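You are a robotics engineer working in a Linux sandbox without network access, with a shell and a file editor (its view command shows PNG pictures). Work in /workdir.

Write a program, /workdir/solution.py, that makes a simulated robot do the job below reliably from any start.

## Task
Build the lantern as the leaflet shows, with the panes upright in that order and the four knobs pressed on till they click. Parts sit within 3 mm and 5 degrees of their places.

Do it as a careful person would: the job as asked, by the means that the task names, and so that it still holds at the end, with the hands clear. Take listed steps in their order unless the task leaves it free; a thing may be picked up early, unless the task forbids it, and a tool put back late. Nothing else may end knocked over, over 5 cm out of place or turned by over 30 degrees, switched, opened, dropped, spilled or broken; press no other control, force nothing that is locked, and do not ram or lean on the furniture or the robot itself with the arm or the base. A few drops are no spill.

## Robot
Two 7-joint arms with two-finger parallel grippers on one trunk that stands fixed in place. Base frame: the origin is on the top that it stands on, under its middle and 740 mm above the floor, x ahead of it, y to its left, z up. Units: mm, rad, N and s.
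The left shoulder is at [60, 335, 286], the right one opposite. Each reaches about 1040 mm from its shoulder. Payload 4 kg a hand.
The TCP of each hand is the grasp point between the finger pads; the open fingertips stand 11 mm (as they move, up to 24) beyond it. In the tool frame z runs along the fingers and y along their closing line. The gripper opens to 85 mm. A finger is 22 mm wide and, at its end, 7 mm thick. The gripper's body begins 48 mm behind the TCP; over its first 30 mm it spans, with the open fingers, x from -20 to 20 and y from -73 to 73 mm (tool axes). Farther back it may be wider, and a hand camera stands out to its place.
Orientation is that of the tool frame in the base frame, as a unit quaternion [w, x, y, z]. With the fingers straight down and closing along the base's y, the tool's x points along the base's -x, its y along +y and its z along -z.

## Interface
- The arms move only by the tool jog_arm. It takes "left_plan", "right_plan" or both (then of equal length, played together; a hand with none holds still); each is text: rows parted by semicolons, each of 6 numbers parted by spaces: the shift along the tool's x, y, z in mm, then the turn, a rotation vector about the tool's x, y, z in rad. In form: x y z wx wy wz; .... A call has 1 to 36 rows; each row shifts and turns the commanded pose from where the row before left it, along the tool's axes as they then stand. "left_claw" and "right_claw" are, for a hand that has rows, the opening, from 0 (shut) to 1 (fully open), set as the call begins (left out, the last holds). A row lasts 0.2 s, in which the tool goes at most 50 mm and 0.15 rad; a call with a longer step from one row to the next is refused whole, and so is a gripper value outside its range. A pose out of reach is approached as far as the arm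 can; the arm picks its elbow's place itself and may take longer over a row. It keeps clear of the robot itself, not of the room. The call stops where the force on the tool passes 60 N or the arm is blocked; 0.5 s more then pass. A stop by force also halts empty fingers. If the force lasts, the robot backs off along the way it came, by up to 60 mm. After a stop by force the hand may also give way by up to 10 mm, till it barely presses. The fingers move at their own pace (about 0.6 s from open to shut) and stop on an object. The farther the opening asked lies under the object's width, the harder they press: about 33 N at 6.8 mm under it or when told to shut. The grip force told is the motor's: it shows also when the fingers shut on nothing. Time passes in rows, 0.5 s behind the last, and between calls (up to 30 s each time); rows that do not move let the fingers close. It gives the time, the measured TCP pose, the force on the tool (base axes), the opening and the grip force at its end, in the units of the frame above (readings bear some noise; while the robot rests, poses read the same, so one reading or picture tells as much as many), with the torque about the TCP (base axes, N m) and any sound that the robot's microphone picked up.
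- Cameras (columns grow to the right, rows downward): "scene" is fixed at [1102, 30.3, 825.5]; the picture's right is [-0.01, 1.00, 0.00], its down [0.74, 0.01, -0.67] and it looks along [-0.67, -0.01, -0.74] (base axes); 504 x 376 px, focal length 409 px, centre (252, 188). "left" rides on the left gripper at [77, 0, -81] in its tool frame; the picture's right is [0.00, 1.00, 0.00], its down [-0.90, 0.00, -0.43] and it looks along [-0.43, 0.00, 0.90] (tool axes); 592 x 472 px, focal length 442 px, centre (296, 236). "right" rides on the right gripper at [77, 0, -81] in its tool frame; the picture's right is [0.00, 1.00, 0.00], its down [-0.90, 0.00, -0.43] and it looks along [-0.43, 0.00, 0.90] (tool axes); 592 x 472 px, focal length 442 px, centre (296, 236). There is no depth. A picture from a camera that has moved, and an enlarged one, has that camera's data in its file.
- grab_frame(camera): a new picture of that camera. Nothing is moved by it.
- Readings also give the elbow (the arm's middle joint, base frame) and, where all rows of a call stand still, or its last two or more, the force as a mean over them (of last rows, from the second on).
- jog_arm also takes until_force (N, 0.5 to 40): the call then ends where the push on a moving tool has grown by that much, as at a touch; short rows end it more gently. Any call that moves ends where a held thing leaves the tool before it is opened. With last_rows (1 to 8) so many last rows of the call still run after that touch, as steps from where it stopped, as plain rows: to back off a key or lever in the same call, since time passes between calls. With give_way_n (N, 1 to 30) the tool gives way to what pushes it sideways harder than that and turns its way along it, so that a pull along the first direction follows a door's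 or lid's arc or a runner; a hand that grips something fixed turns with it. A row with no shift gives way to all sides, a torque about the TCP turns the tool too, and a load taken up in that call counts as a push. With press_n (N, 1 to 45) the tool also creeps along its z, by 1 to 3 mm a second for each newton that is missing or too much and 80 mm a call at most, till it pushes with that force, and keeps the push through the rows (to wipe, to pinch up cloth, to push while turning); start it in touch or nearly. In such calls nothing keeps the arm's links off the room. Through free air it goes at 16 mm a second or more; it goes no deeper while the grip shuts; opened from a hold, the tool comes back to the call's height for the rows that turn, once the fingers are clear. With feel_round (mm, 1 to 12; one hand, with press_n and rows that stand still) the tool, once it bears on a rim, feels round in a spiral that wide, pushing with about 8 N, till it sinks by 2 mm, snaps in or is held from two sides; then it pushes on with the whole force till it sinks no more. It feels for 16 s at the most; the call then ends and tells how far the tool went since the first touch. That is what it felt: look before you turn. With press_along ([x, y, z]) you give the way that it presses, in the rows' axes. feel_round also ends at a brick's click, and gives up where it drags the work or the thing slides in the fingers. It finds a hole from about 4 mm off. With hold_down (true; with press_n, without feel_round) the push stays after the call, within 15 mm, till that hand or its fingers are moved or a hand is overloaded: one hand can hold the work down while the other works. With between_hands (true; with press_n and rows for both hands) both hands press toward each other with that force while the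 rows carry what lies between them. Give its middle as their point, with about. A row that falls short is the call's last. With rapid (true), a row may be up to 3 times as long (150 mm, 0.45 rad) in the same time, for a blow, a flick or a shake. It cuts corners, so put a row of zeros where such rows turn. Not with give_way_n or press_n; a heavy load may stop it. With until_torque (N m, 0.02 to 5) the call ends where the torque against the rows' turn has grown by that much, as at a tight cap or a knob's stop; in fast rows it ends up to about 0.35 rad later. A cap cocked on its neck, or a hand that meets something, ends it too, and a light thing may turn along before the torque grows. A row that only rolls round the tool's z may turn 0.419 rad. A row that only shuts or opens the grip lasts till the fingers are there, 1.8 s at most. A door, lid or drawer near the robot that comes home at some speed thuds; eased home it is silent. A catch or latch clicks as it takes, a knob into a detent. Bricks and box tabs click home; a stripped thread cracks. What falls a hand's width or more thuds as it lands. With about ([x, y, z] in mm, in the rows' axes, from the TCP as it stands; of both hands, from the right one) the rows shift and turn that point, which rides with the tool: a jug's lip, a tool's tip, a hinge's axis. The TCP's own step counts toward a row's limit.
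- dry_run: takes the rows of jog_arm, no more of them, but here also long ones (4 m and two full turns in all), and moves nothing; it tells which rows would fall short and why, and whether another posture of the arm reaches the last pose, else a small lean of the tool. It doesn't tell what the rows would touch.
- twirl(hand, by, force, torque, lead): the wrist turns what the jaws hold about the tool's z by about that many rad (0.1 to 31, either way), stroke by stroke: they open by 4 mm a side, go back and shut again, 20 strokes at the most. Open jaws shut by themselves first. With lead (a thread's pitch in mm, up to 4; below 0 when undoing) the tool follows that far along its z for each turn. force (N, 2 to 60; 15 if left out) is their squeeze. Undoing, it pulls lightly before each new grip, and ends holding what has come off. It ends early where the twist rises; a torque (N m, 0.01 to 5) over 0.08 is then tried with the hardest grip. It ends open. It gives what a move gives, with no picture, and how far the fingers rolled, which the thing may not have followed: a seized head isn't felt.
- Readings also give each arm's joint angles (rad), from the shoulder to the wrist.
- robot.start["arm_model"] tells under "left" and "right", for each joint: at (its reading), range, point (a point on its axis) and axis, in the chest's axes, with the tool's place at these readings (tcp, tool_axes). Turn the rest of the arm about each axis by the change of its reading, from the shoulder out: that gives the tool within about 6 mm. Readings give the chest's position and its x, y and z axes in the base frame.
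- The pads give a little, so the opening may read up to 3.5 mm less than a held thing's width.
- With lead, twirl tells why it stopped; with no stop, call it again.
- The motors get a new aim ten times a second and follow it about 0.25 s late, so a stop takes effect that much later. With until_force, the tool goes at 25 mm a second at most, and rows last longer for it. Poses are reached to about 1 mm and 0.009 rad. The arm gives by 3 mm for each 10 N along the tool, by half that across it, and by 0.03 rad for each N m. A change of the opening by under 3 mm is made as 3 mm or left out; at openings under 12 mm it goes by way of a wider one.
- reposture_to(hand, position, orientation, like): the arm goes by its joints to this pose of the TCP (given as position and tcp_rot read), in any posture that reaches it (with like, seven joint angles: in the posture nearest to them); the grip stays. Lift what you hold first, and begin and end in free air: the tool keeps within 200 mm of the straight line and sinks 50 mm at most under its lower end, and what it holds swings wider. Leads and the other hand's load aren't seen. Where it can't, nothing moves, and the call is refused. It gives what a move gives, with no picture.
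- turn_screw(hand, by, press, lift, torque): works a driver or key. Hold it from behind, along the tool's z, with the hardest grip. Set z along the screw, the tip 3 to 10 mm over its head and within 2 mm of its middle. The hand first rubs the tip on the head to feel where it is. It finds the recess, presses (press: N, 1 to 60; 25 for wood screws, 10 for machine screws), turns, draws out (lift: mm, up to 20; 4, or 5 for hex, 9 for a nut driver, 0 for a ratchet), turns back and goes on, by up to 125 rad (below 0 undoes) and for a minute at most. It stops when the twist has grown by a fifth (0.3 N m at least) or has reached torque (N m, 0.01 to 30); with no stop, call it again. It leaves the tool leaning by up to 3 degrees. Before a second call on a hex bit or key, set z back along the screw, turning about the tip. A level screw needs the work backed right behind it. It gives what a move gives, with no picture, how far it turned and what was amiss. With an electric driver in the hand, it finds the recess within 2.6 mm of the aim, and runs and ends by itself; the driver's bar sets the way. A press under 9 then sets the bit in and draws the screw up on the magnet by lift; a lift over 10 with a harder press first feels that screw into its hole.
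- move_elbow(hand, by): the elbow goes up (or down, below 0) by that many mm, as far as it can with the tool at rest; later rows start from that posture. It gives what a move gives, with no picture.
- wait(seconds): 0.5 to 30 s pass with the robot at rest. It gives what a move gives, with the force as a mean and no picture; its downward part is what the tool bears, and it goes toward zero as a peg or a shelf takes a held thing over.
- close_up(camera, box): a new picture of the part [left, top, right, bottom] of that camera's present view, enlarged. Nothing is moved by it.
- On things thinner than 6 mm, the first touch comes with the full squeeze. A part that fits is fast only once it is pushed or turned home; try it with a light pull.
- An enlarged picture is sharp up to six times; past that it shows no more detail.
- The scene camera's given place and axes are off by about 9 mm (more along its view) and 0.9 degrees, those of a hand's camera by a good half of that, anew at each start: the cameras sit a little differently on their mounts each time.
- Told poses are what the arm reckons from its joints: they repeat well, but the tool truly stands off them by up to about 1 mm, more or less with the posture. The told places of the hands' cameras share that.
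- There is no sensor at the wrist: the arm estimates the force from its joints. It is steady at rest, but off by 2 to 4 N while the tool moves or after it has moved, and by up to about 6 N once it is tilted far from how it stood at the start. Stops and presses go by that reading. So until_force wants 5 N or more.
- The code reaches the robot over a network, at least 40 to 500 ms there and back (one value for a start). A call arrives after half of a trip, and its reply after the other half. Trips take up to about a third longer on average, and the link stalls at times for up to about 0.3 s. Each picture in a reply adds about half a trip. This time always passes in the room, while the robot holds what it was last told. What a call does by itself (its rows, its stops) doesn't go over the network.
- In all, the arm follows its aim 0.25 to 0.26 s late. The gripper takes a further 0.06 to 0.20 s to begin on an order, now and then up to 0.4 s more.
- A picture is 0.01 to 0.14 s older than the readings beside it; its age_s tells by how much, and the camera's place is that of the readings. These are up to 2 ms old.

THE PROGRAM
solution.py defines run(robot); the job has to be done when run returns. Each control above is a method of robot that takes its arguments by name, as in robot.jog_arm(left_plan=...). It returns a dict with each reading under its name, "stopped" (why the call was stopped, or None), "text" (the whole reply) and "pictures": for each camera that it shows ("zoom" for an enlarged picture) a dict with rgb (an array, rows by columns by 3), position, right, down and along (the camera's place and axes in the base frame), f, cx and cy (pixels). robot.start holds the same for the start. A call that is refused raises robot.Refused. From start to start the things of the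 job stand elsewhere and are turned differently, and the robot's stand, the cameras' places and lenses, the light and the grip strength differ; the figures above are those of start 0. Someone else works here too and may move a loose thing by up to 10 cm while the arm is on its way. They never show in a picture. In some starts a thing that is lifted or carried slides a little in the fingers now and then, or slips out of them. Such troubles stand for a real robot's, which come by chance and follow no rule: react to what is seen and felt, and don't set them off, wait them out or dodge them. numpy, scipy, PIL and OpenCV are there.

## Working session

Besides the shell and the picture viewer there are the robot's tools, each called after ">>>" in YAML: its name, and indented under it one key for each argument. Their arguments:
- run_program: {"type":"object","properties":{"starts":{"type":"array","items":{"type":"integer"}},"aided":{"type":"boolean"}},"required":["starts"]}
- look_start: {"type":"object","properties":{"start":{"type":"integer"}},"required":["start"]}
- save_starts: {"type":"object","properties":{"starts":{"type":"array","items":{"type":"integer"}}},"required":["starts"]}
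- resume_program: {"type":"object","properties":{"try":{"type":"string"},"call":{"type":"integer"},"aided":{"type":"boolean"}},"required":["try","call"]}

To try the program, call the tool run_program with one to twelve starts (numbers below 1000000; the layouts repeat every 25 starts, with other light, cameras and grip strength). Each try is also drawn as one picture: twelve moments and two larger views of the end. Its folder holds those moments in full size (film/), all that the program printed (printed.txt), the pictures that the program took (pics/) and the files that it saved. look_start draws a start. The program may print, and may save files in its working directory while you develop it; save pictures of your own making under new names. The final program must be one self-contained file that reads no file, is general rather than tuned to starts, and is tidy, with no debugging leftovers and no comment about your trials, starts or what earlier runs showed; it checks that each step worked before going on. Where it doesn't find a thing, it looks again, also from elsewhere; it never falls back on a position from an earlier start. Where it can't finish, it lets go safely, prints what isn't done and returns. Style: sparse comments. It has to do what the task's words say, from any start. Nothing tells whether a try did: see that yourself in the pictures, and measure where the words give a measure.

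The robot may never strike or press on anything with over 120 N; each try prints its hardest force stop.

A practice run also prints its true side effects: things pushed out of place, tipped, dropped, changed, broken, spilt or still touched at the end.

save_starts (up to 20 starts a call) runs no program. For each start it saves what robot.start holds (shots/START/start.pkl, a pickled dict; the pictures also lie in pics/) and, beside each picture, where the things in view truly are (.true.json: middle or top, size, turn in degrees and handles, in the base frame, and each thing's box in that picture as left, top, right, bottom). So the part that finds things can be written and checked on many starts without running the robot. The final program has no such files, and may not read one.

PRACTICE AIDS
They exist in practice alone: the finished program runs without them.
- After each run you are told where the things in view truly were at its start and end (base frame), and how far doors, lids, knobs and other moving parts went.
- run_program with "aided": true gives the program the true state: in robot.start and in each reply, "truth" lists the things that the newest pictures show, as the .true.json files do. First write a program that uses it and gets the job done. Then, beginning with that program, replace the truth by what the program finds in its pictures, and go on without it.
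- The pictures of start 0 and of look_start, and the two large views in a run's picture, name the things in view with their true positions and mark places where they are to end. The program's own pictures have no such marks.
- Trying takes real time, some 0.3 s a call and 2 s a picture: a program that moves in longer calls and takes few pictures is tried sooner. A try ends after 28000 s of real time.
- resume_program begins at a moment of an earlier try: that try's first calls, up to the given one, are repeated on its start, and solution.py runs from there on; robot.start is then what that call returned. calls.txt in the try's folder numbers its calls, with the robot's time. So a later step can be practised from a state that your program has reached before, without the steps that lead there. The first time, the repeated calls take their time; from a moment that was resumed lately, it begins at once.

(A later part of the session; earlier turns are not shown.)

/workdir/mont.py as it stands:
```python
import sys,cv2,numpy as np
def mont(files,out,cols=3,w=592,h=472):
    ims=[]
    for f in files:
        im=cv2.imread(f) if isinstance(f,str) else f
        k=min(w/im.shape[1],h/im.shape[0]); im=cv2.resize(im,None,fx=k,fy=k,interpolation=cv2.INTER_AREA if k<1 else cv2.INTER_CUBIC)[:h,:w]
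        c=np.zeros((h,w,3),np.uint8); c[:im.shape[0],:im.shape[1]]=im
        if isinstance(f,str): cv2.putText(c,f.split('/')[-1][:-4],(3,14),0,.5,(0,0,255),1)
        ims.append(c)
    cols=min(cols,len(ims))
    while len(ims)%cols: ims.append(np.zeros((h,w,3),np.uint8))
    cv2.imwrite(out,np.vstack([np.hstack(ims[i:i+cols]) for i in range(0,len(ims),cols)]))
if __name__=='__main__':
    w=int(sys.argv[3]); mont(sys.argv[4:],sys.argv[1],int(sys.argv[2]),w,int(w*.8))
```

```bash
cd /workdir; diff -ru src_bak11 src | head -400
```

```text
diff -ru src_bak11/b_shapes.py src/b_shapes.py
--- src_bak11/b_shapes.py	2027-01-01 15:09:14.812289337 +0000
+++ src/b_shapes.py	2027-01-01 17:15:30.109925864 +0000
@@ -113,10 +113,11 @@
 LEAFLET = Shape('leaflet', 'paper', [box((-210, 0, -3), (210, 297, 0))],
                 [loop(CORNERS * (210, 148.5) + (0, 148.5), 0, 10)], halo=(30, 30, 0))
 LEAFLET_REST = Pose((0, 0, 2), turn(X * 62 * DEG))
-LEAFLET.solids += [part.at(LEAFLET_REST.inv())  # its stand
-                   for part in (box((-235, 0, 0), (235, 230, 22)), box((-190, 70, 0), (190, 210, 110)))]
 LEAFLET.cues['paper', 0.6] = rng.uniform((-210, 0, 0), (210, 297, 0), (150, 3))
 LEAFLET.cues['paper', -0.7] = rng.uniform((15, 30, 0), (190, 100, 0), (150, 3))  # its two dark figures
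+STAND = Shape('stand', 'board', [box((-210, 0, 0), (210, 190, 3))]
+              + [box((x - 2, 32 * k, 60 * k - 60), (x + 2, 205 - 26 * k, 60 * k)) for x in (-126, 126) for k in (1, 2, 3)],
+              [loop(CORNERS * (210, 95) + (0, 95), 3, 10)] + [line((x, 179.5, 3), (x, 103, 180), 10) for x in (-126, 126)])
 
 STEPS = [TEALIGHT] + [POST] * 4 + PANES + [FRAME] + [KNOB] * 4
 
diff -ru src_bak11/e_bench.py src/e_bench.py
--- src_bak11/e_bench.py	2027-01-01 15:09:14.812433667 +0000
+++ src/e_bench.py	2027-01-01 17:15:30.110548294 +0000
@@ -70,7 +70,7 @@
         self.arms = [Arm(robot, 'right'), Arm(robot, 'left')]
         self.scene = Camera(robot, 'scene')
-        self.things, self.built, self.boards = [], [], []
+        self.things, self.built, self.boards, self.easel = [], [], [], []  # the easel is the leaflet and its stand
         self.picture, self.views = None, []  # of the whole table, and of the thing last inspected
         self.unknown = 280.0  # how high things may stand that have not been found yet
         self.berths = {arm: self.berth(arm) for arm in self.arms}
@@ -199,6 +199,22 @@
         propped = gaps(points, self.others(*things), shape.radius) < np.minimum(shape.radius, points[:, 2] - 1)
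         return self.vacant(points, *things) & (propped | (points[:, 2] < 30) | (shape not in STEPS))
 
+    def is_real(self, fitted, share, guess):
+        """Whether a thing that was fitted to the last views in place of a guess, with this share of its edges, is there."""
+        shape, views, others = fitted.shape, self.views, self.others(guess)
+        if share < (0.51 if shape in (KNOB, TEALIGHT, BASE) else 0.42):
+            return False
+        if shape in STEPS and self.vacant(fitted.pose @ shape.inside + Z * 2, guess).mean() < 0.4:
+            return False
+        if shape in (KNOB, TEALIGHT):
+            shown, whole = (sum(len(visible([fitted], view, solids)) for view in views) for solids in (others, []))
+            printed = fitted.centre[2] > 19 and gaps(fitted.centre[None], solids_of(self.easel[:1]))[0] < 12
+            if printed or shown < 0.4 * whole:
+                return False
+        # Glare can bleach a thing; then its edges have to speak for it, or the scene camera.
+        return (filled(fitted, views, others) > (0.15 if share > 0.68 else 0.35) or (share > 0.72 and shape.colour == 'brown')
+                or (share > 0.62 and filled(fitted, [self.overview(fitted.corners)], others) > 0.6))
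+
     def inspect(self, thing, ways=None, border=25.0, again=True):
         """Looks closely where the thing is thought to be and settles its pose. Tells whether it is there."""
         def allowed(points):
@@ -216,16 +232,11 @@
             best, share = identify(Thing(shape, thing.pose), proposals, views, others)
         else:
             (best,), share = max((locate([t], views[0], others) for t in [thing] + proposals(2)), key=lambda result: result[1])
-        coloured = filled(best, views, others)
         cut_off = norm(best.centre - thing.centre) > 12 and not all(view.shows(best.corners).all() for view in views)
-        if again and cut_off and coloured > 0.3 and not ways:
+        if again and cut_off and not ways and filled(best, views, others) > 0.3:
             thing.pose = best.pose
             return self.inspect(thing, ways, border, False)
-        if share > 0.62 and coloured < 0.35:  # glare may have bleached it
-            coloured += (share > 0.72 and shape not in PANES) or filled(best, [self.overview(best.corners)], others) > 0.6
-        if share < (0.51 if shape in (KNOB, TEALIGHT, BASE) else 0.42) or coloured < (0.15 if share > 0.68 else 0.35):
-            return False
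-        if shape in STEPS and self.vacant(best.pose @ shape.inside + Z * 2, thing).mean() < 0.4:
+        if not self.is_real(best, share, thing):
             return False
         if shape in (TEALIGHT, KNOB) and best.lean < 7 * DEG:
             displace([best], Pose(best.centre, swing(best.pose.z, Z)) @ Pose(-best.centre))
@@ -243,8 +254,12 @@
         for point in near:
             yield self.views_of(Thing(KNOB, Pose(flat(point) + Z * 16)), 2, 160)
         yield [self.overview()]
-        for reach, angle in ((200, 0), (200, 70), (450, 55), (450, 25), (450, -5), (750, 5), (750, 25), (750, 45)):
-            yield self.glance(self.arm.chain.foot + reach * heading(-angle * DEG * np.sign(self.arm.chain.foot[1])))
+        foot = self.arm.chain.foot
+        points = [foot + reach * heading(-angle * DEG * np.sign(foot[1]))
+                  for reach, angle in ((200, 0), (200, 70), (450, 55), (450, 25), (450, -5), (750, 5), (750, 25), (750, 45))]
+        points += [stand.pose @ np.array([x, 165, 0]) for stand in self.easel[1:] for x in (-200, 0, 200)]
+        for point in sorted(points, key=lambda point: min((norm(point - place) for place in near), default=0)):
+            yield self.glance(point)
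 
     def sightings(self, shape, views, keep, ways=None):
         """Where the views suggest a thing of this shape that is not accounted for yet."""
@@ -255,23 +270,37 @@
         table = table_outline([self.scene.sight] + views)
         floors = [t for t in self.things if t.shape.colour in ('board', 'brown') and t.shape.colour != shape.colour]
         known = [s.grown(2) for s in self.others(*floors) + self.trunk()]
+        known += [s.grown(18) for s in solids_of(self.easel[1:]) if shape is not KNOB]
         return propose(shape, [v.without(known, None if ways else table) for v in views], ways or self.rests(shape), allowed, keep)
 
     def find(self, shape, views=(), near=(), ways=None):
         """Finds a thing of this shape that is not accounted for yet."""
-        def merit(thing):
+        def merit(thing, pictures):
             best, share = likeliest(copies([thing]), pictures, self.others())
             return share + 0.5 * filled(best, pictures, self.others())
 
+        def unchecked(thing):
+            return sum(norm(thing.centre - point) < 25 for point in checked) < 2
+
+        def candidates():
+            """The likely ones of each picture at once, the doubtful ones last."""
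+            doubtful = {}
+            for pictures in itertools.chain([list(views)], self.glances(near)):
+                things = filter(unchecked, self.sightings(shape, pictures, 2 if ways else 7, ways))
+                marks = {thing: 1 if ways else merit(thing, pictures) for thing in things}
+                for thing in sorted(marks, key=marks.get, reverse=True)[:2]:
+                    if marks[thing] > 0.68:
+                        yield thing
+                    else:
+                        doubtful[thing] = marks[thing]
+            yield from itertools.islice(filter(unchecked, sorted(doubtful, key=doubtful.get, reverse=True)), 8)
+
         checked = []
-        for pictures in itertools.chain([list(views)], self.glances(near)):
-            things = [thing for thing in self.sightings(shape, pictures, 2 if ways else 7, ways)
-                      if sum(norm(thing.centre - point) < 25 for point in checked) < 2]
-            for thing in things if ways else sorted(things, key=merit, reverse=True)[:2]:
-                checked.append(thing.centre)
-                if self.inspect(thing, ways, 40):
-                    self.things.append(thing)
-                    return thing
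+        for candidate in candidates():
+            checked.append(candidate.centre)
+            if self.inspect(candidate, ways, 40):
+                self.things.append(candidate)
+                return candidate
         raise Trouble(f'no {shape.name} was found')
 
     def relocate(self):
@@ -313,18 +342,20 @@
 
     def add_leaflet(self, views, elsewhere=()):
         """Finds the leaflet on its stand, which faces the work."""
-        self.things = [t for t in self.things if t.shape is not LEAFLET]
+        self.things, self.easel = [t for t in self.things if t not in self.easel], []
         for pictures in itertools.chain([views], elsewhere):
             guesses = [likeliest([t], pictures, [])[0] for t in self.sightings(LEAFLET, pictures, 8, [LEAFLET_REST])
                        if flat(self.built[0].centre - t.centre) @ t.pose.z > 0 and filled(t, pictures) > 0.42]
             if guesses:
-                self.things.append(max(guesses, key=lambda t: likeness(LEAFLET, t.pose, pictures) + filled(t, pictures)))
-                return self.things[-1]
+                leaflet = max(guesses, key=lambda t: likeness(LEAFLET, t.pose, pictures) + filled(t, pictures))
+                self.easel = [leaflet, Thing(STAND, leaflet.pose @ LEAFLET_REST.inv())]
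+                self.things += self.easel
+                return leaflet
         raise Trouble('no leaflet was found')
 
     def survey(self):
         self.travel(self.berths[self.arm])
-        self.things, self.built, self.boards, self.unknown = [], [], [], 280.0
+        self.things, self.built, self.boards, self.easel, self.unknown = [], [], [], [], 280.0
         self.picture = picture = self.overview()
         base = self.find(BASE, [picture], ways=[Pose()])
         self.built.append(base)
diff -ru src_bak11/g_build.py src/g_build.py
--- src_bak11/g_build.py	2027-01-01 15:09:14.812487367 +0000
+++ src/g_build.py	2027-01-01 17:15:30.110737194 +0000
@@ -142,12 +142,16 @@
                 self.things.remove(other)
         if norm(flat(part.centre - self.built[0].centre)) < 100:
             fit(self.built, self.views, level(1, 0.5, 0.5), 3, self.others(*self.built))
+        if shape in (KNOB, TEALIGHT) and min(s.distance(part.centre[None])[0] for s in solids_of(self.easel)) < 45:
+            fit(self.easel, self.views + self.glance(part.centre), level(3, 1), 10, self.others(*self.easel))
         return part
 
     def search(self, shape):
         self.searches += 1
         if self.searches > 3:
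             raise Trouble(f'no {shape.name} was found')
+        if self.searches > 1:
+            self.use(next(arm for arm in self.arms if arm is not self.arm))
         part = self.find(shape, near=self.last_seen)
         self.last_seen, self.searches = [], 0
         return part
```

```bash
cd /workdir; cat src/f_plan.py
```

```text
# ---------------------------------------------------------------- planning a grasp

Grasp = namedtuple('Grasp', 'hand width exact')  # hand: the tool in the part's frame
Choice = namedtuple('Choice', 'cost pose opening')
Plan = namedtuple('Plan', 'cost arm grasp pose opening')


def symmetries(shape):
    return spins({TEALIGHT: 36, KNOB: 36, POST: 1, FRAME: 4}.get(shape, 2))


def pinches(sites, width, depths, most_tilt, exact=True, asides=(0, -2.5, 2.5, -5, 5, -7, 7)):
    """Ways to close along the y of each (cost, site), with the fingertips so deep beyond it: costs and a batch of grasps."""
    tips = [(0.5 * rank + 0.12 * abs(aside), Pose((aside, 0, depth - fingertip(width))))
            for rank, depth in enumerate(depths) for aside in asides]
    turns = [tilted(180 + tilt) for tilt in np.arange(-most_tilt, most_tilt + 1, 7.5)]
    costs, hands = priced([(cost + more, site @ tilt @ tip) for cost, site in sites for tilt in turns for more, tip in tips])
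    return costs, Grasp(hands, width, exact)


def by_edges(grasp):
    return grasp.width > 60


def priced(options):
    return np.array([cost for cost, _ in options], float), stack([pose for _, pose in options])


@lru_cache
def grasps(shape):
    if shape is TEALIGHT:
        return [pinches([(0, Pose(Z * 11))], 37, (8, 5), 180)]
    if shape is KNOB:
        return [pinches([(0, Pose(Z * 13))], 19.4, (9, 6, 4), 180), pinches([(8, Pose(Z * 11))], 23, (7, 4), 60, False)]
    if shape is POST:
        sites = [(cost, Pose(Z * height) @ q) for cost, height in ((0, 84), (0.3, 60), (2, 35), (3, 12)) for q in QUARTERS]
        return [pinches(sites, 16, (18, 10, 6, 3.5), 150)]
    if shape is FRAME:
        return [pinches([(0, Pose((0, 44, 5)) @ half) for half in spins(2)], 24, (3.3, 1.8, 0.2, -1.3), 45)]
    faces = [(0, Pose(Z * 88)), (3, Pose((27, 0, 88))), (3, Pose((-27, 0, 88)))]
    edges = [(cost, Pose(Z * height) @ QUARTERS[1]) for cost, height in ((6, 89), (5, 50), (7, 70), (7, 30), (8, 12))]
    return [pinches(faces, 3, (20, 14, 8), 90), pinches(edges, 75, (-1.5,), 150, asides=(-11, 11))]


def room(tool, openings, solids):
    """The least gap round the fingers as they come to the pose, or 0 where the hand can't go."""
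    poses = stack([tool, tool.shifted(-20 * tool.z), tool.shifted(-STANDOFF * tool.z), tool.shifted(30 * Z)])
    gap = clearance(dots(np.vstack([finger_points(width) for width in openings])), poses, solids).min()
    return gap if gap > 1.2 and clearance(np.vstack([hand_balls(width) for width in openings]), poses, solids).min() > 3 else 0


class Planner:
    """Chooses the arm, the grasp and the place for one part."""

    def __init__(self, part, solids, failures):
        self.part, self.failures = part, failures
        self.solids = solids  # for each arm, what it has to keep clear of

    def screen(self, arm, tools, width, bound=np.inf):
        """A lower limit to the cost of each pose of the tool; infinite where it is over the bound or plainly blocked."""
        failed = sum(np.maximum(1 - apart(tools, pose) / 80, 0) for pose in self.failures)
        costs = arm.chain.effort(tools) + 3 * failed * (failed + 1)
        costs[costs >= bound] = np.inf
        tips = dots([(11 * x, (width / 2 + y) * side, fingertip(width + 7)) for x, side in CORNERS for y in (3.5, 10.5)])
        for balls in (tips, hand_balls(width + 7)[::-3]):
            left = np.isfinite(costs)
            costs[left] += np.where(clearance(balls, tools[left], self.solids[arm]) > 1.2, 0, np.inf)
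        return costs

    def reaches(self, arm, tool):
        return all(arm.chain.reaches(tool.shifted(by), self.solids[arm]) for by in (0, -STANDOFF * tool.z, STANDOFF * Z))

    def cheapest(self, arm, grasp, costs, poses, bound=np.inf):
        """The cheapest of the part's poses in which the arm can hold it so, with room to open the fingers."""
        tools = poses @ grasp.hand
        costs = costs + self.screen(arm, tools, grasp.width, bound - costs)
        best = Choice(bound, None, None)
        for k, (extra, spare) in itertools.product(np.argsort(costs)[:40], ((0, 14), (1.5, 7))):
            opening = min(grasp.width + spare, FULL_OPEN)
            gap = costs[k] + extra < best.cost and room(tools[k], (grasp.width, opening), self.solids[arm])
            cost = costs[k] + extra + 0.3 * max(0, 3 - gap)
            if gap and cost < best.cost and self.reaches(arm, tools[k]):
                best = Choice(cost, poses[k], opening)
        return best

    def options(self, arms, places_for, poses):
        """Each arm and grasp that may do, with a lower limit to what taking and placing the part costs."""
        shape = self.part.shape
        alike = symmetries(shape) + [UPENDED @ same for same in symmetries(shape) if shape in PANES and shape not in MARKS]
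        for own, kind in grasps(shape):
            hands, width, exact = kind
            if poses and not exact:
                continue
            picks = poses or (self.part.pose if exact else Pose(self.part.centre - shape.centre)) @ stack(alike)
            costs, places = places_for(kind)
            placing = (costs + lean_cost(hands.z @ places.R[:, 2].T)).min(1, initial=np.inf)
            unhindered = clearance(hand_balls(width)[::-2], Pose(Z * 999) @ hands, solids_of([Thing(shape, Pose(Z * 999))])) > 2
            left = np.flatnonzero(np.isfinite(placing) & unhindered)
            for extra, arm in arms:
                taking = self.screen(arm, picks[None] @ hands[left, None], width).min(1)
                for k, cost in zip(left, taking):
                    if cost < np.inf:
                        yield extra + own[k], cost, placing[k], arm, Grasp(hands[k], width, exact), picks, (costs, places)

    def plan(self, arms, places_for, poses=None):
        """Over the (cost, arm) choices, the best way to take the part where it lies (or in one of the poses), or None."""
        best, bound = None, np.inf
        for own, taking, placing, arm, grasp, picks, places in sorted(self.options(arms, places_for, poses), key=lambda o: sum(o[:3])):
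            if own + taking + placing >= bound:
                break
            place = self.cheapest(arm, grasp, *places, bound - own - taking)
            pick = place.pose and self.cheapest(arm, grasp, 0, picks, bound - own - place.cost)
            if pick and pick.pose:
                best = Plan(own + pick.cost + place.cost, arm, grasp, pick.pose, pick.opening)
                bound = best.cost - (1.5 if poses else 0.2)
        return best

    def drags(self, arms, on_table):
        """Each arm, pose of its shut fingers on the part and shift that would draw it into the open; the best first."""
        def openness(way):
            spaces = np.array([np.min([s.distance(body + way * k / 4) for s in walls], axis=0) for k in range(5)])
            return np.minimum(spaces[-1], 30).mean() if spaces.min() > min(spaces[0].min() - 1, 2) and on_table(body + way) else -np.inf

        part, touch = self.part, Grasp(Pose(Z * fingertip(0), HAND_DOWN), 0, True)
        floor = (part.pose @ part.shape.hull)[:, 2].min() + 4
        walls = [s for s in self.solids[arms[0]] if s.pose.p[2] + abs(s.pose.R[2]) @ s.half > floor]
        inside = part.pose @ part.shape.inside
        body = flat(inside) + Z * floor
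        columns = np.vstack([part.centre, 0.3 * part.centre + 0.7 * inside[:8]])[:, None] + np.outer(np.arange(0, 30, 0.5), Z)
        tops = [column[np.argmax(gaps(column, part.solids) > 2)] for column in columns]
        turns = [a @ tilted(lean) @ b for lean in (0, 20, 40) for a in spins(12) for b in QUARTERS]
        costs, poses = priced([(norm(top - part.centre) / 6, Pose(top) @ attitude) for top in tops for attitude in turns])
        ways = sorted((40 * heading(k * np.pi / 12) for k in range(24)), key=openness, reverse=True)
        for way, arm in itertools.product([way for way in ways if openness(way) > -np.inf], arms):
            free = self.screen(arm, poses.shifted(way) @ touch.hand, 0) < np.inf
            pose = self.cheapest(arm, touch, costs[free], poses[free]).pose
            if pose:
                yield arm, pose @ touch.hand, way
```

```bash
cd /workdir; cat src/g_build.py
```

```text
# ---------------------------------------------------------------- building

PATIENCE = 3600.0  # s
SLENDER = [POST] + PANES
SLACK = 2.0  # how far over its rest a part may be let go
SLIDE = 38.0  # a pane that is held by its edges slides the rest of the way down its grooves
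# The leans (degrees) at which a round part may be set down for a new grasp, each with the cost of the work then left.
LEANS = {TEALIGHT: {0: 5, 15: 6, 30: 8, 45: 11, 135: 24}, KNOB: {0: 5, 15: 9, 85: 24, 150: 34}}


def sink(shape):
    """How far the part goes down into or onto what holds it."""
    return {TEALIGHT: RECESS, POST: TENON, FRAME: PIN - BODY, KNOB: PIN - BODY - FRAME_THICK}.get(shape, BODY)


def likeliest_hole(misses, sight):
    """Where a hole lies from where it was seen along the line of sight, given where a part has met its rim."""
    if not misses:
        return np.zeros(3)
    guesses = rng.normal(0, 0.55, (800, 3)) + np.outer(rng.normal(0, 1.4, 800), sight)
    weights = np.exp(-(guesses[:, 2] - np.clip(np.median(misses, axis=0)[2], -2, 2)) ** 2 / 2)
    for miss in misses:
        weights *= 1 - 0.85 * np.exp(-(norm(flat(guesses - miss), axis=1) / 0.7) ** 4)
    return flat(guesses[((norm(flat(guesses[:, None] - guesses), axis=2) < 0.6) @ weights).argmax()])


class Builder(Bench):
    def __init__(self, robot):
        super().__init__(robot)
        self.mishaps = (Trouble, robot.Refused, ValueError)  # the last from a fit with too little to go on
        self.grasp = None
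        self.taken, self.failures = [], []  # poses of the tool with the present part
        self.spots, self.staging, self.spurned = [], [], []
        self.last_seen, self.searches = [], 0

    def mounted(self, shape, seat):
        """The part of the lantern that sits in this seat, or None."""
        return next((t for t in self.built if t.shape is shape and norm(t.pose.p - (self.built[0].pose @ seat).p) < 15), None)

    def seats(self, shape):
        """The poses in which a part of this shape would be where it belongs."""
        base = self.built[0].pose
        pins = [post and post.pose @ (Z * BODY) for post in (self.mounted(POST, seat) for seat in POST_SEATS)]
        if shape is TEALIGHT:
            seats = [base @ TEALIGHT_SEAT]
        elif shape is POST:
            seats = [base @ seat for seat in POST_SEATS if not self.mounted(POST, seat)]
        elif shape is FRAME:
            seats = [Pose(np.mean(pins, axis=0), base.R)]
        elif shape is KNOB:
            seats = [Pose(pin + Z * FRAME_THICK, base.R) for pin, seat in zip(pins, KNOB_SEATS) if not self.mounted(KNOB, seat)]
        else:
            first = [k for k, seat in enumerate(PANE_SEATS) if self.mounted(PANES[0], seat)]
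            sides = [(k + PANES.index(shape)) % 4 for k in first or range(4)]
            seats = [standing((pins[k] + pins[k - 3]) / 2 - Z * BODY, bearing(pins[k - 3] - pins[k])) for k in sides]
        return [seat @ same for seat in seats for same in symmetries(shape)]

    def seat_of(self, part):
        """The seat that the part is in, or None; a knob need not be pressed home yet."""
        for seat in self.seats(part.shape):
            miss = part.centre - seat @ part.shape.centre
            twist = part.lean if part.shape in (TEALIGHT, KNOB) else twist_between(seat, part.pose)
            high, askew = (5.5, 10) if part.shape is KNOB else (2, 4.5)
            if norm(flat(miss)) < 2.2 and -2.5 < miss[2] < high and twist < askew * DEG:
                return seat
        return None

    def free_spots(self, part):
        """Places on the mat with room round them, the roomiest first."""
        grid = np.array([(x, y, 0.0) for x in range(200, 900, 20) for y in range(-500, 600, 20)])
        patch = np.vstack([ring(radius, 0)[::4, :3] for radius in (10, 30, 55)])
        grid = grid[coverage(grid[:, None] + patch, 'mat', [self.picture]) > 0.9]
        space = np.min([s.distance(grid + Z * height) for s in self.others(part) + self.trunk() for height in (10, 150)]
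                       + [inset(grid, table_outline([self.picture])) - 15], axis=0)
        away = norm(grid - self.built[0].centre, axis=1)
        spots = []
        for k in np.argsort(0.15 * away - np.minimum(space, 90)):
            if space[k] > 45 and all(norm(grid[k] - spot) > 70 for spot in spots):
                spots.append(grid[k])
        for_left_arm = [spot for spot in spots[3:] if spot[1] > 250 and part.shape in PANES]
        return spots[:3] + for_left_arm[:1]

    def stands(self, part):
        """The poses in which a post or a pane would stand in a free place of its board."""
        places, turns = (HOLES, QUARTERS) if part.shape is POST else (SLOTS * (part.shape in PANES), spins(2))
        poses = [self.boards[part.shape is POST].pose @ place @ spin for place in places for spin in turns]
        return [pose for pose in poses if self.vacant(pose.p + Z * 20 + np.outer(range(-4, 5), pose.y), part).all()]

    def stopovers(self, part, exact=True):
        """The poses in which the part may be laid on a free spot for a new grasp, each with the cost of the work then left."""
        shape, others = part.shape, self.others(part)
        leans = LEANS.get(shape, {0: 5})
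        present = np.interp(part.lean / DEG, list(leans), list(leans.values()))
        if shape in SLENDER:
            sides = [tilted(90) @ q for q in (QUARTERS if shape is POST else QUARTERS[1::2])]
            rests = [(40, max(sides, key=lambda side: side.R[2] @ part.pose.R[2]))]
        elif exact:
            rests = [(cost, tilted(angle)) for lean, cost in leans.items() for angle in {lean, -lean}]
        else:
            rests = [(present, Pose())]
        options = []
        for (cost, rest), (rank, spot), yaw in itertools.product(rests, enumerate(self.spots), spins(12)):
            R = yaw.R @ rest.R
            pose = Pose(spot - flat(R @ shape.centre) + Z * (SLACK + 2 * (shape in PANES) - (shape.hull @ R[2]).min()), R)
            if gaps(pose @ shape.corners + Z * 10, others).min() > 8:
                no_gain = 8 * len(self.taken) * (cost > present - 3)
                options.append((cost + no_gain + rank + 3 * pose.z @ unit(spot - self.arms[0].chain.foot), pose))
        return options

    def goals(self, part, grasp):
        """The part's seats and stands, with their costs."""
        lift = SLACK if part.shape is KNOB else SLIDE * by_edges(grasp)
        return ([(0, seat.shifted(Z * lift)) for seat in self.seats(part.shape) if grasp.exact]
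                + [(8 if part.shape is POST else 12, pose) for pose in self.stands(part) if apart(pose, part.pose) > 20])

    def places(self, part, grasp):
        return priced(self.goals(part, grasp) + self.stopovers(part, grasp.exact) + self.staging * grasp.exact)

    def choose(self, shape):
        """A loose part of this shape, freshly seen; one that has gone astray comes first."""
        def awkwardness(thing):
            away = norm(flat(thing.centre) - self.arms[0].chain.foot)
            in_the_way = norm(flat(thing.centre - self.built[0].centre)) < 100
            return thing.lean * (-1 if shape is POST else 1) - away / 500 + self.spurned.count(thing) - 2 * in_the_way

        spares = [t for t in self.things if t.shape is shape and t not in self.built]
        part = None if self.last_seen else min(spares, key=awkwardness, default=None)
        if self.spurned.count(part) % 4 == 3:  # perhaps it only looks like one
            self.spurned.append(part)
            part = None
        if part:
            self.turn_to(part.centre)
            if not self.inspect(part):
                self.forget(part)
        if part not in self.things:
            part = self.search(shape)
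        views = [view.without(part.solids) for view in self.views]
        for other in spares:
            if other is not part and other in self.things and norm(other.centre - part.centre) < 40 and filled(other, views) < 0.25:
                self.things.remove(other)
        if norm(flat(part.centre - self.built[0].centre)) < 100:
            fit(self.built, self.views, level(1, 0.5, 0.5), 3, self.others(*self.built))
        if shape in (KNOB, TEALIGHT) and min(s.distance(part.centre[None])[0] for s in solids_of(self.easel)) < 45:
            fit(self.easel, self.views + self.glance(part.centre), level(3, 1), 10, self.others(*self.easel))
        return part

    def search(self, shape):
        self.searches += 1
        if self.searches > 3:
            raise Trouble(f'no {shape.name} was found')
        if self.searches > 1:
            self.use(next(arm for arm in self.arms if arm is not self.arm))
        part = self.find(shape, near=self.last_seen)
        self.last_seen, self.searches = [], 0
        return part

    def forget(self, part):
        self.things.remove(part)
        self.last_seen = [part.centre] + [tool.p for tool in self.taken[-1:] if norm(flat(tool.p - part.centre)) > 120]

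    def planner(self, part):
        fixed = self.others(part) + self.trunk()
        solids = {arm: fixed + idle.solids(self.berths[idle]) for arm, idle in zip(self.arms, self.arms[::-1])}
        return Planner(part, solids, self.failures)

    def plan(self, part):
        """How to take the part. One that has tumbled may first be laid where it can best be stood up."""
        arms = [(0 if arm is self.arm else 2 if arm.calibrated else 5, arm) for arm in self.arms]
        planner, self.spots, self.staging = self.planner(part), self.free_spots(part), []
        stopovers = self.stopovers(part)
        upright = [(cost, pose) for cost, pose in stopovers if pose.z[2] > 0.9]
        lying = [pose for _, pose in stopovers if abs(pose.z[2]) < 0.1]
        if lying and part.lean > 20 * DEG:
            onward = planner.plan(arms, lambda grasp: priced(self.goals(part, grasp) + upright), stack(lying))
            self.staging = [(onward.cost + 6, onward.pose @ same) for same in symmetries(part.shape) if onward]
        return planner.plan(arms, lambda grasp: self.places(part, grasp))

    def drag(self, part):
        """Draws the part into the open, with the shut fingertips on its top."""
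        table = table_outline([self.picture])
        for arm, tool, way in self.planner(part).drags(self.arms, lambda points: inset(points, table).min() > 0):
            self.failures.append(tool)
            self.use(arm)
            self.go(tool.shifted(Z * 30), 0)
            arm.glide(arm.aiming(tool.shifted(-Z * 8)), 2, 0, until_force=6)
            arm.push_down(6, arm.way(arm.aim.shifted(way), 3))
            arm.glide(arm.aim.shifted(Z * 30), 8)
            return

    def take(self, part):
        name, seen, plan = part.shape.name, part.pose, self.plan(part)
        if plan is None:
            self.spurned.append(part)
            self.drag(part)
            raise Trouble(f'the {name} lies where no hand can take it')
        _, arm, grasp, pose, opening = plan
        goal = pose @ grasp.hand
        self.failures.append(goal)
        self.use(arm)
        self.go(goal.shifted(-STANDOFF * goal.z), opening)
        if fit([part], [arm.look(part.corners)], level(1.2, 0.5), 3.5, self.others(part)) < 0.4:
            self.failures.pop()
            self.spurned.append(part)
            raise Trouble(f'the {name} is no longer where it was seen')
        goal = part.pose @ seen.inv() @ goal
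        arm.glide(arm.aiming(goal.shifted(-(STANDOFF - 12) * goal.z)), 6)
        if not arm.allows([arm.aiming(goal)]) or (arm.glide(arm.aiming(goal), 4, until_force=8) and apart(arm.tool, goal) > 3):
            raise Trouble(f'the fingers did not get round the {name}')
        if by_edges(grasp):
            growth = (fingertip(grasp.width) - fingertip(opening)) * goal.z  # the fingers lengthen as they shut
            arm.glide(arm.aiming(goal.shifted(growth - Z * 4)), 0.8, until_force=6)
            arm.glide(arm.aim.shifted(-0.7 * growth), 2)
        arm.close_on(grasp.width, gently=part.shape is TEALIGHT)
        if not arm.squeezing or not (-3.5 < arm.width - grasp.width < 2 if grasp.exact else arm.width > 15):
            arm.set_width(opening)
            raise Trouble(f'the fingers did not close well on the {name}')
        slide = (goal.p - arm.tool.p) @ goal.R * (1, 0, 1)
        arm.hold(part, grasp.hand.inv().shifted(slide))
        self.grasp = grasp._replace(hand=arm.grip.inv()) if by_edges(grasp) else grasp
        self.taken.append(goal)
        if not arm.retreat(Z, -goal.z):
            arm.release(opening)
            raise Trouble(f'the {name} is stuck')
        self.failures.pop()

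    def watch(self, part, ground):
        """Views of the part and of what it goes into, from the hand and from the front."""
        arm, others = self.arm, self.others(*ground)
        points = np.vstack([part.centre, *(t.corners for t in ground or [part])])
        near = arm.look(points)
        if not ground:
            return [near]
        far = self.overview(np.vstack([points, part.corners]), 6)
        trial = copies(ground)
        fit(trial, [near], level(2, 1, 0.1), 6, others)
        if fit(trial, [near], level(0.5, 0.3, 0.3), 1.5, others) > 0.4:
            for thing, fitted in zip(ground, trial):
                thing.pose = fitted.pose
        elif fit(copies(ground), [far], level(1, 0.3, 0.5), 3, others) < 0.58:
            self.back_off()
            if ground is self.built:
                self.relocate()
            raise Trouble(f'the {ground[0].shape.name} was not where it had been seen')
        if not align(far, ground, 0, 0.1, others):
            return [near]
        fit(ground, [near, far], level(0.3, 0.5, 0.1), 1.5, others)
        return [near, far]

    def gauge(self, views):
        """Measures how the held part sits in the fingers."""
        arm = self.arm
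        part, axes, pivot = arm.load, arm.tool.R.T, arm.tool @ (Z * 12)
        firm = freedom(axes * [[0.7], [0.4], [0.7]], axes * 0.6 * DEG)
        results = []
        for doubt in (0, 1, 2.5):
            trial = copies([part])
            if doubt:
                fit(trial, views, firm * np.c_[[4 * doubt, 1, 5 * doubt, 1, 6 * doubt, 1]], 8 * doubt, self.others(part), pivot)
            fit(trial, views, firm, 2.5, self.others(part), pivot)
            results.append((fit(trial, views, firm / 2, 1.2, self.others(part), pivot) - 0.015 * doubt, trial[0].pose))
        share, pose = max(results, key=lambda result: result[0])
        if share < 0.35:
            raise Trouble(f'the {part.shape.name} is not seen in the fingers') if arm.squeezing else arm.loss()
        off, sight = arm.tool @ self.grasp.hand.inv().p - pose.p, unit(pose.p - views[0].pose.p)
        if part.shape is KNOB and norm(np.cross(off, sight)) < 1.5:  # too small for its distance to be seen well
            pose = pose.shifted(sight * np.clip(0.65 * off @ sight, -2, 2))
        arm.hold(part, arm.tool.inv() @ pose)
        hand = arm.grip.inv()
        if apart(hand, self.grasp.hand) > 9:
            self.grasp = self.grasp._replace(hand=hand)
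        return share

    def put(self, part):
        """Brings the held part to its seat if the grasp allows, else to a stopover. Tells whether it sits in its seat."""
        arm, shape, grasp = self.arm, part.shape, self.grasp
        _, target, opening = self.planner(part).cheapest(arm, grasp, *self.places(part, grasp))
        if target is None:
            self.set_down()
            raise Trouble(f'there is no place for the {shape.name}')
        mounting, racking = (any(norm(flat(target.p - pose.p)) < 1 for pose in poses)
                             for poses in (self.seats(shape), self.stands(part)))
        ground = self.built if mounting else [self.boards[shape is POST]] if racking else []
        top = max([t.corners[:, 2].max() for t in ground], default=0)
        goal = target @ grasp.hand
        self.failures.append(goal)
        self.go(goal.shifted(Z * (top + 28 - (target @ shape.hull)[:, 2].min())))
        if not arm.allows([goal, goal.shifted(-STANDOFF * goal.z)]):
            raise Trouble(f'the {arm.name} arm does not reach the place for the {shape.name}')
        self.insert(part, target, ground)
        arm.release(opening)
        arm.glide(arm.aim.shifted(-STANDOFF * arm.aim.z), 10, 2)
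        if not mounting:
            return False
        part.pose = part.pose.shifted(-Z * SLIDE * by_edges(grasp))
        views = self.watch(part, ground)
        fit([part], views, loose(0.8, 0.7), 3, self.others(part))
        return fit([part], views, loose(0.4, 0.5), 1.5, self.others(part)) > 0.4 and self.sits(part, views)

    def sits(self, part, views):
        """Whether the part is in a seat, a post also with its grooves seen to face inward."""
        def marks(views):
            return [grooved(Thing(POST, part.pose @ quarter), views, self.others(part)) for quarter in QUARTERS]

        if part.shape is POST and self.seat_of(part):
            if np.diff(sorted(marks(views)))[-1] < 0.1:
                views = views + self.views_of(part, 3)
            part.pose = part.pose @ QUARTERS[np.argmax(marks(views) + np.array([0.05, 0, 0, 0]))]
        return self.seat_of(part) is not None

    def insert(self, part, target, ground):
        """Guides the held part by sight and touch into its place in the ground, or with no ground onto the mat."""
        grasp, misses = self.grasp, []
        if ground is self.built:
            depth = sink(part.shape) - SLIDE * by_edges(grasp)
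        else:
            depth = ground[0].corners[:, 2].max() - (target @ part.shape.hull)[:, 2].min() if ground else 0
        for _ in range(14):
            anchor = ground[0].pose if ground else Pose()
            views = self.watch(part, ground)
            if grasp.exact:
                self.gauge(views)
            if self.grasp is not grasp:
                raise Trouble(f'the {part.shape.name} has shifted in the fingers')
            if ground:
                target = ground[0].pose @ anchor.inv() @ target
            if ground is self.built:
                if part.shape in PANES + [FRAME]:
                    self.follow_posts(views)
                target = min(self.seats(part.shape), key=lambda seat: apart(seat, target)).shifted(Z * SLIDE * by_edges(grasp))
            hole = target.shifted(likeliest_hole(misses, unit(part.pose.p - views[0].pose.p)))
            if self.line_up(part, hole, depth, 3 if misses else 1.5) or not ground:
                short = self.lower(part, hole, depth)
                if short is None:
                    return
                misses.append(hole.p - target.p + Z * (short - depth))
        raise Trouble(f'the {part.shape.name} does not go in')

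    def follow_posts(self, views):
        """Until the frame is on, the posts have a little play."""
        for post in (t for t in self.built if t.shape is POST):
            trial = copies([post])
            twists = freedom([X * 0.3, Y * 0.3], np.diag([0.2, 0.2, 1]) * DEG)
            if fit(trial, views, twists, 1.5, self.others(post), post.pose.p) > 0.5:
                post.pose = trial[0].pose

    def line_up(self, part, target, depth, tolerance):
        """Brings the part just over its place. Tells whether it was nearly there already."""
        arm = self.arm
        over = target.shifted(Z * (depth + 5))
        twist = swing(part.pose.z, target.z) if part.shape in (TEALIGHT, KNOB) else target.R @ part.pose.R.T
        askew = norm(rotvec(twist)) > (0.5 if part.shape in PANES else 1.0) * DEG
        if not askew and norm(flat(over.p - part.pose.p)) < tolerance and abs(over.p - part.pose.p)[2] < 3:
            return True
        goal = arm.aiming(Pose(over.p, twist @ part.pose.R if askew else part.pose.R) @ arm.grip.inv())
        above = goal.shifted(Z * max(arm.aim.p[2] - goal.p[2], 3))
        if arm.jog(arm.way(above, 4) + arm.way(goal, 4, above) + [goal] * 2, until_force=8):
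            arm.glide(arm.aim.shifted(Z * 10), 4, 2)
        return False

    def lower(self, part, target, depth):
        """Lowers the part till it bears. If that is short of its place, lifts it again and gives how far short."""
        arm = self.arm
        goal = arm.aiming(arm.tool.shifted(target.p - part.pose.p))
        heights = np.r_[depth + 7, np.arange(depth + 7, depth - 5, -1.3), np.arange(depth - 5, 7, -9), np.arange(min(7, depth - 5), -4, -1)]
        arm.jog([goal.shifted(Z * height) for height in heights if height > -3.5], until_force=13 if depth and part.shape is POST else 7)
        if part.shape is POST and 4 < part.pose.p[2] - target.p[2] < depth - 0.5:  # caught on the hole's chamfer
            arm.push_down(12, feel_round=2)
        short = part.pose.p[2] - target.p[2]
        if short < (6.5 if not depth else 5 if part.shape is KNOB else min(depth - 1.8, 4)):
            return None
        arm.glide(arm.aim.shifted(Z * (depth + 6 - min(short, depth))), 4, 2)
        return short

    def press(self, knob):
        """Presses a knob down its pin with the shut fingertips, till it clicks."""
        self.turn_to(knob.centre)
        arm = self.arm

        def touching(R, gap):
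            return Pose(knob.pose @ (Z * KNOB_HEIGHT) - R @ Z * fingertip(0) + Z * gap, R)

        reach, angle = arm.chain.polar(knob.pose)[:2]
        turns = [arm.chain.from_polar([reach, angle, 0, 0, -lean * DEG, 0]).R for lean in (0, 10, 20, 30)]
        R = next((R for R in turns if self.can_stand(touching(R, 30))), turns[-1])
        self.go(touching(R, 30), 0)
        self.watch(knob, self.built)
        if not arm.glide(arm.aiming(touching(R, -12)), 2.5, until_force=7):
            raise Trouble('a knob was not felt on its pin')
        for force in (25, 35, 45):
            arm.push_down(force)
            if self.all_clicked():
                break
        arm.glide(arm.aim.shifted(Z * 50), 10, 2)
        knob.pose = standing(flat(knob.pose.p) + Z * (self.built[0].pose @ KNOB_SEATS[0]).p[2])
        trial = copies([knob])
        share = fit(trial, self.watch(knob, self.built), loose(1, 1), 3, self.others(knob))
        if not self.all_clicked() and (share < 0.5 or trial[0].centre[2] > knob.centre[2] + 1):
            raise Trouble('a knob does not click')

    def all_clicked(self):
        return sum(arm.clicks for arm in self.arms) >= sum(t.shape is KNOB for t in self.built)

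    def set_down(self):
        """Lays what the hand holds on a free spot of the mat, however it is held."""
        arm = self.arm
        tools = (Pose(spot + Z * 170, self.vantage(spot, 0, spin, lean).R)
                 for lean in (0, -25) for spin in (0, 90, -90) for spot in self.spots)
        if not any(self.can_stand(tool) and self.travel(tool) for tool in tools):
            raise Trouble(f'there is no room to lay the {arm.load.shape.name} down')
        arm.glide(arm.aim.shifted(Z * (20 - arm.aim.p[2])), 5, 0, until_force=7)
        arm.release(arm.width + 15)

    def back_off(self):
        arm = self.arm
        if arm.dropped:
            self.forget(arm.dropped)
            arm.dropped = None
        for _ in range(5):
            ways = (Z, -arm.tool.z) if arm.load else (-arm.tool.z, Z)
            if clearance(arm.bulk(), arm.tool, self.others(arm.load)) > 15 or not arm.retreat(*ways):
                break

    def persist(self, step, tries):
        for _ in range(tries):
            try:
                self.back_off()
                return step()
            except self.mishaps as mishap:
                why = str(mishap)
        raise Trouble(why)

    def mount(self, shape):
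        def attempt():
            if self.arm.reply['t'] > PATIENCE:
                raise Trouble('the time is up')
            part = self.arm.load
            if part is None:
                self.straighten(1.4)
                part = self.choose(shape)
                if self.sits(part, self.views):
                    return part
                self.take(part)
            if not self.put(part):
                raise Trouble(f'the {shape.name} does not sit in its place')
            return part

        self.taken, self.failures = [], []
        part = self.persist(attempt, 16)
        if shape in (TEALIGHT, POST):
            part.pose = self.seat_of(part)
        self.built.append(part)

    def build(self):
        for shape in STEPS[len(self.built) - 1:]:
            self.mount(shape)
            for knob in [t for t in self.built[::-1] if t.shape is KNOB]:
                if not self.all_clicked():
                    self.persist(lambda: self.press(knob), 3)

    def leave(self):
        if self.arm.load:
            self.set_down()
            self.back_off()
        self.go(self.berths[self.arm])


def run(robot):
    builder = Builder(robot)
    try:
        builder.unfold()
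        builder.persist(builder.survey, 4)
        builder.build()
        print('The lantern is built.')
    except builder.mishaps as mishap:
        left = [shape.name for shape in STEPS[max(len(builder.built) - 1, 0):]]
        print(f'Not done: {mishap}. Still to be mounted: {", ".join(left) or "nothing"}.')
    try:
        builder.persist(builder.leave, 3)
    except Trouble as trouble:
        print(f'The arm was not parked: {trouble}.')
```

```bash
cd /workdir; cat /tmp/m.py; cat core.py; cat sims.sh; ls runs | tail -20; ls runs/036_start187 | grep state
```

```text
import sys; sys.path.insert(0,'/workdir')
from core import *
b=builder(37,187,1); b.easel.append(Thing(STAND,b.easel[0].pose@LEAFLET_REST.inv())); b.things.append(b.easel[1])
V=load_run(37,187,[0,1])
print(desc(b.easel[0]), fit(b.easel,V[1:],level(3,1),10,b.others(*b.easel)), desc(b.easel[0]))
cv2.imwrite('v/a.png',np.hstack([draw(v,b.things) for v in V]))
b.things=[t for t in b.things if not (t.shape is KNOB and norm(t.centre-(177,-46,30))<150)]
b.picture=load_run(36,187,[0])[0]
print([desc(t) for t in b.sightings(KNOB,V[1:],4)])
for yaw in (0,90,180,270):
    R=turn(Z*yaw*DEG)@turn(Y*85*DEG); k=Thing(KNOB,Pose(np.array([288,38,12.])-R@KNOB.centre,R)); b.things.append(k)
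    r=b.plan(k); print(yaw, r and (r.arm.name,round(r.cost,1),(r.pose@r.grasp.hand).z,r.grasp.exact)); b.things.remove(k)
import glob,pickle,sys
for _f in sorted(glob.glob('/workdir/src/*.py')): exec(compile(open(_f).read(),_f,'exec'))
np.set_printoptions(suppress=True,linewidth=200,precision=2)
from mont import mont
class Cam0(Camera):
    def __init__(s,name): s.name=name; s.mount=Pose(); s.casts=[]
def load_view(f,cams):
    d=pickle.load(open(f,'rb')); cam=cams.setdefault(d['cam'],Cam0(d['cam']))
    d['pic']['rgb']=cv2.imdecode(d['png'],1)
    v=View(d['pic'],cam); v.blockers=[Solid(k,Pose(p,R),h) for k,p,R,h in d['blockers']]; v.info=d; v.mount=Pose(*d['mount']); return v
def load_run(n,start=None,which=None):
    run=glob.glob('/workdir/runs/%03d_*%s'%(n,'' if start is None else 'start%d'%start))[0]; cams={}
    V=[load_view(f,cams) for f in (sorted(glob.glob(run+'/view*.pkl')) if which is None else [run+'/view%03d.pkl'%i for i in which])]
    for v in V: v.camera.mount=v.mount
    return V
def draw(v,things,others=(),k=1,im=None,col=(0,0,255)):
    if im is None: im=cv2.resize(np.uint8(v.rgb*255+.5)[:,:,::-1],None,fx=k,fy=k,interpolation=cv2.INTER_CUBIC)
    if things:
        for u in v.project(visible(things,v,others)[:,:3]): cv2.circle(im,tuple(np.round(((u+.5)*k-.5)*16).astype(int)),12,col,-1,cv2.LINE_AA,4)
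    return im
def desc(t): return '%s c%s yaw%.1f lean%.1f'%(t.shape.name,t.centre.round(1),bearing(t.pose.x)/DEG,t.lean/DEG)
def truths(V):
    out=[]
    for v in V:
        for t in v.info['truth'] or []:
            if not any(o['name']==t['name'] and o['centre']==t['centre'] for o in out): out.append(t)
    return out
def cal12(s):
    V=load_run(12,s); T=truths(V); t=[t for t in T if 'base' in t['name']][0]
    b=Thing(BASE,standing(flat(t['centre']),t['yaw']*DEG))
    for _ in range(2): calibrate(V[1].camera,[b],V[7:12])
    return V,T,b
SHAPES={s.name:s for s in [BASE,POST,FRAME,TEALIGHT,KNOB,POST_BOARD,PANE_BOARD,POST_RACK,PANE_RACK,LEAFLET,STAND]+PANES}
def world(v):
    out=[]
    for n,p,R,built,held in v.info['extra']['things']:
        t=Thing(SHAPES[n],Pose(p,R)); t.built=built; t.held=held; out.append(t)
    return out
class FakeRobot:
    class Refused(Exception): pass
    def __init__(s,start): s.start=pickle.load(open('/workdir/shots/%d/start.pkl'%start,'rb'))
def builder(n,s,i,shot=None):
    v=load_run(n,s,[i])[0]; b=Builder(FakeRobot(s%25 if shot is None else shot)); b.things=world(v); b.built=[t for t in b.things if t.built]; b.built.sort(key=lambda t:t.shape is not BASE)
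    b.boards=[t for t in b.things if t.shape in (PANE_BOARD,POST_BOARD)]; b.easel=[t for t in b.things if t.shape in (LEAFLET,STAND)]; b.unknown=0; b.picture=load_run(n,s,[0])[0]
    for a in b.arms: a.aim=a.tool=b.home(a); a.joints=a.chain.posture(a.tool)
    return b
#!/bin/bash
# sims.sh "starts A" "starts B" options
export OMP_NUM_THREADS=1 OPENBLAS_NUM_THREADS=1; cd /workdir
(timeout 570 python3 sim.py $1 ${@:3} > /tmp/s1 2>&1 &  timeout 570 python3 sim.py $2 ${@:3} > /tmp/s2 2>&1; wait); cat /tmp/s1 /tmp/s2 | sed "s/'//g; s/ lies where no hand can take it/ NOHAND/g; s/ cpu.*takes//" | cut -c1-260
034_start177
034_start178
034_start179
034_start180
034_start181
034_start182
034_start183
036_start181
036_start183
036_start184
036_start185
036_start186
036_start187
036_start188
036_start189
036_start190
036_start191
036_start192
036_start193
037_start187
state0047.pkl
state0079.pkl
state0110.pkl
state0144.pkl
state0181.pkl
state0215.pkl
state0245.pkl
state0273.pkl
state0304.pkl
state0338.pkl
state0366.pkl
state0397.pkl
state0437.pkl
state1114.pkl
```

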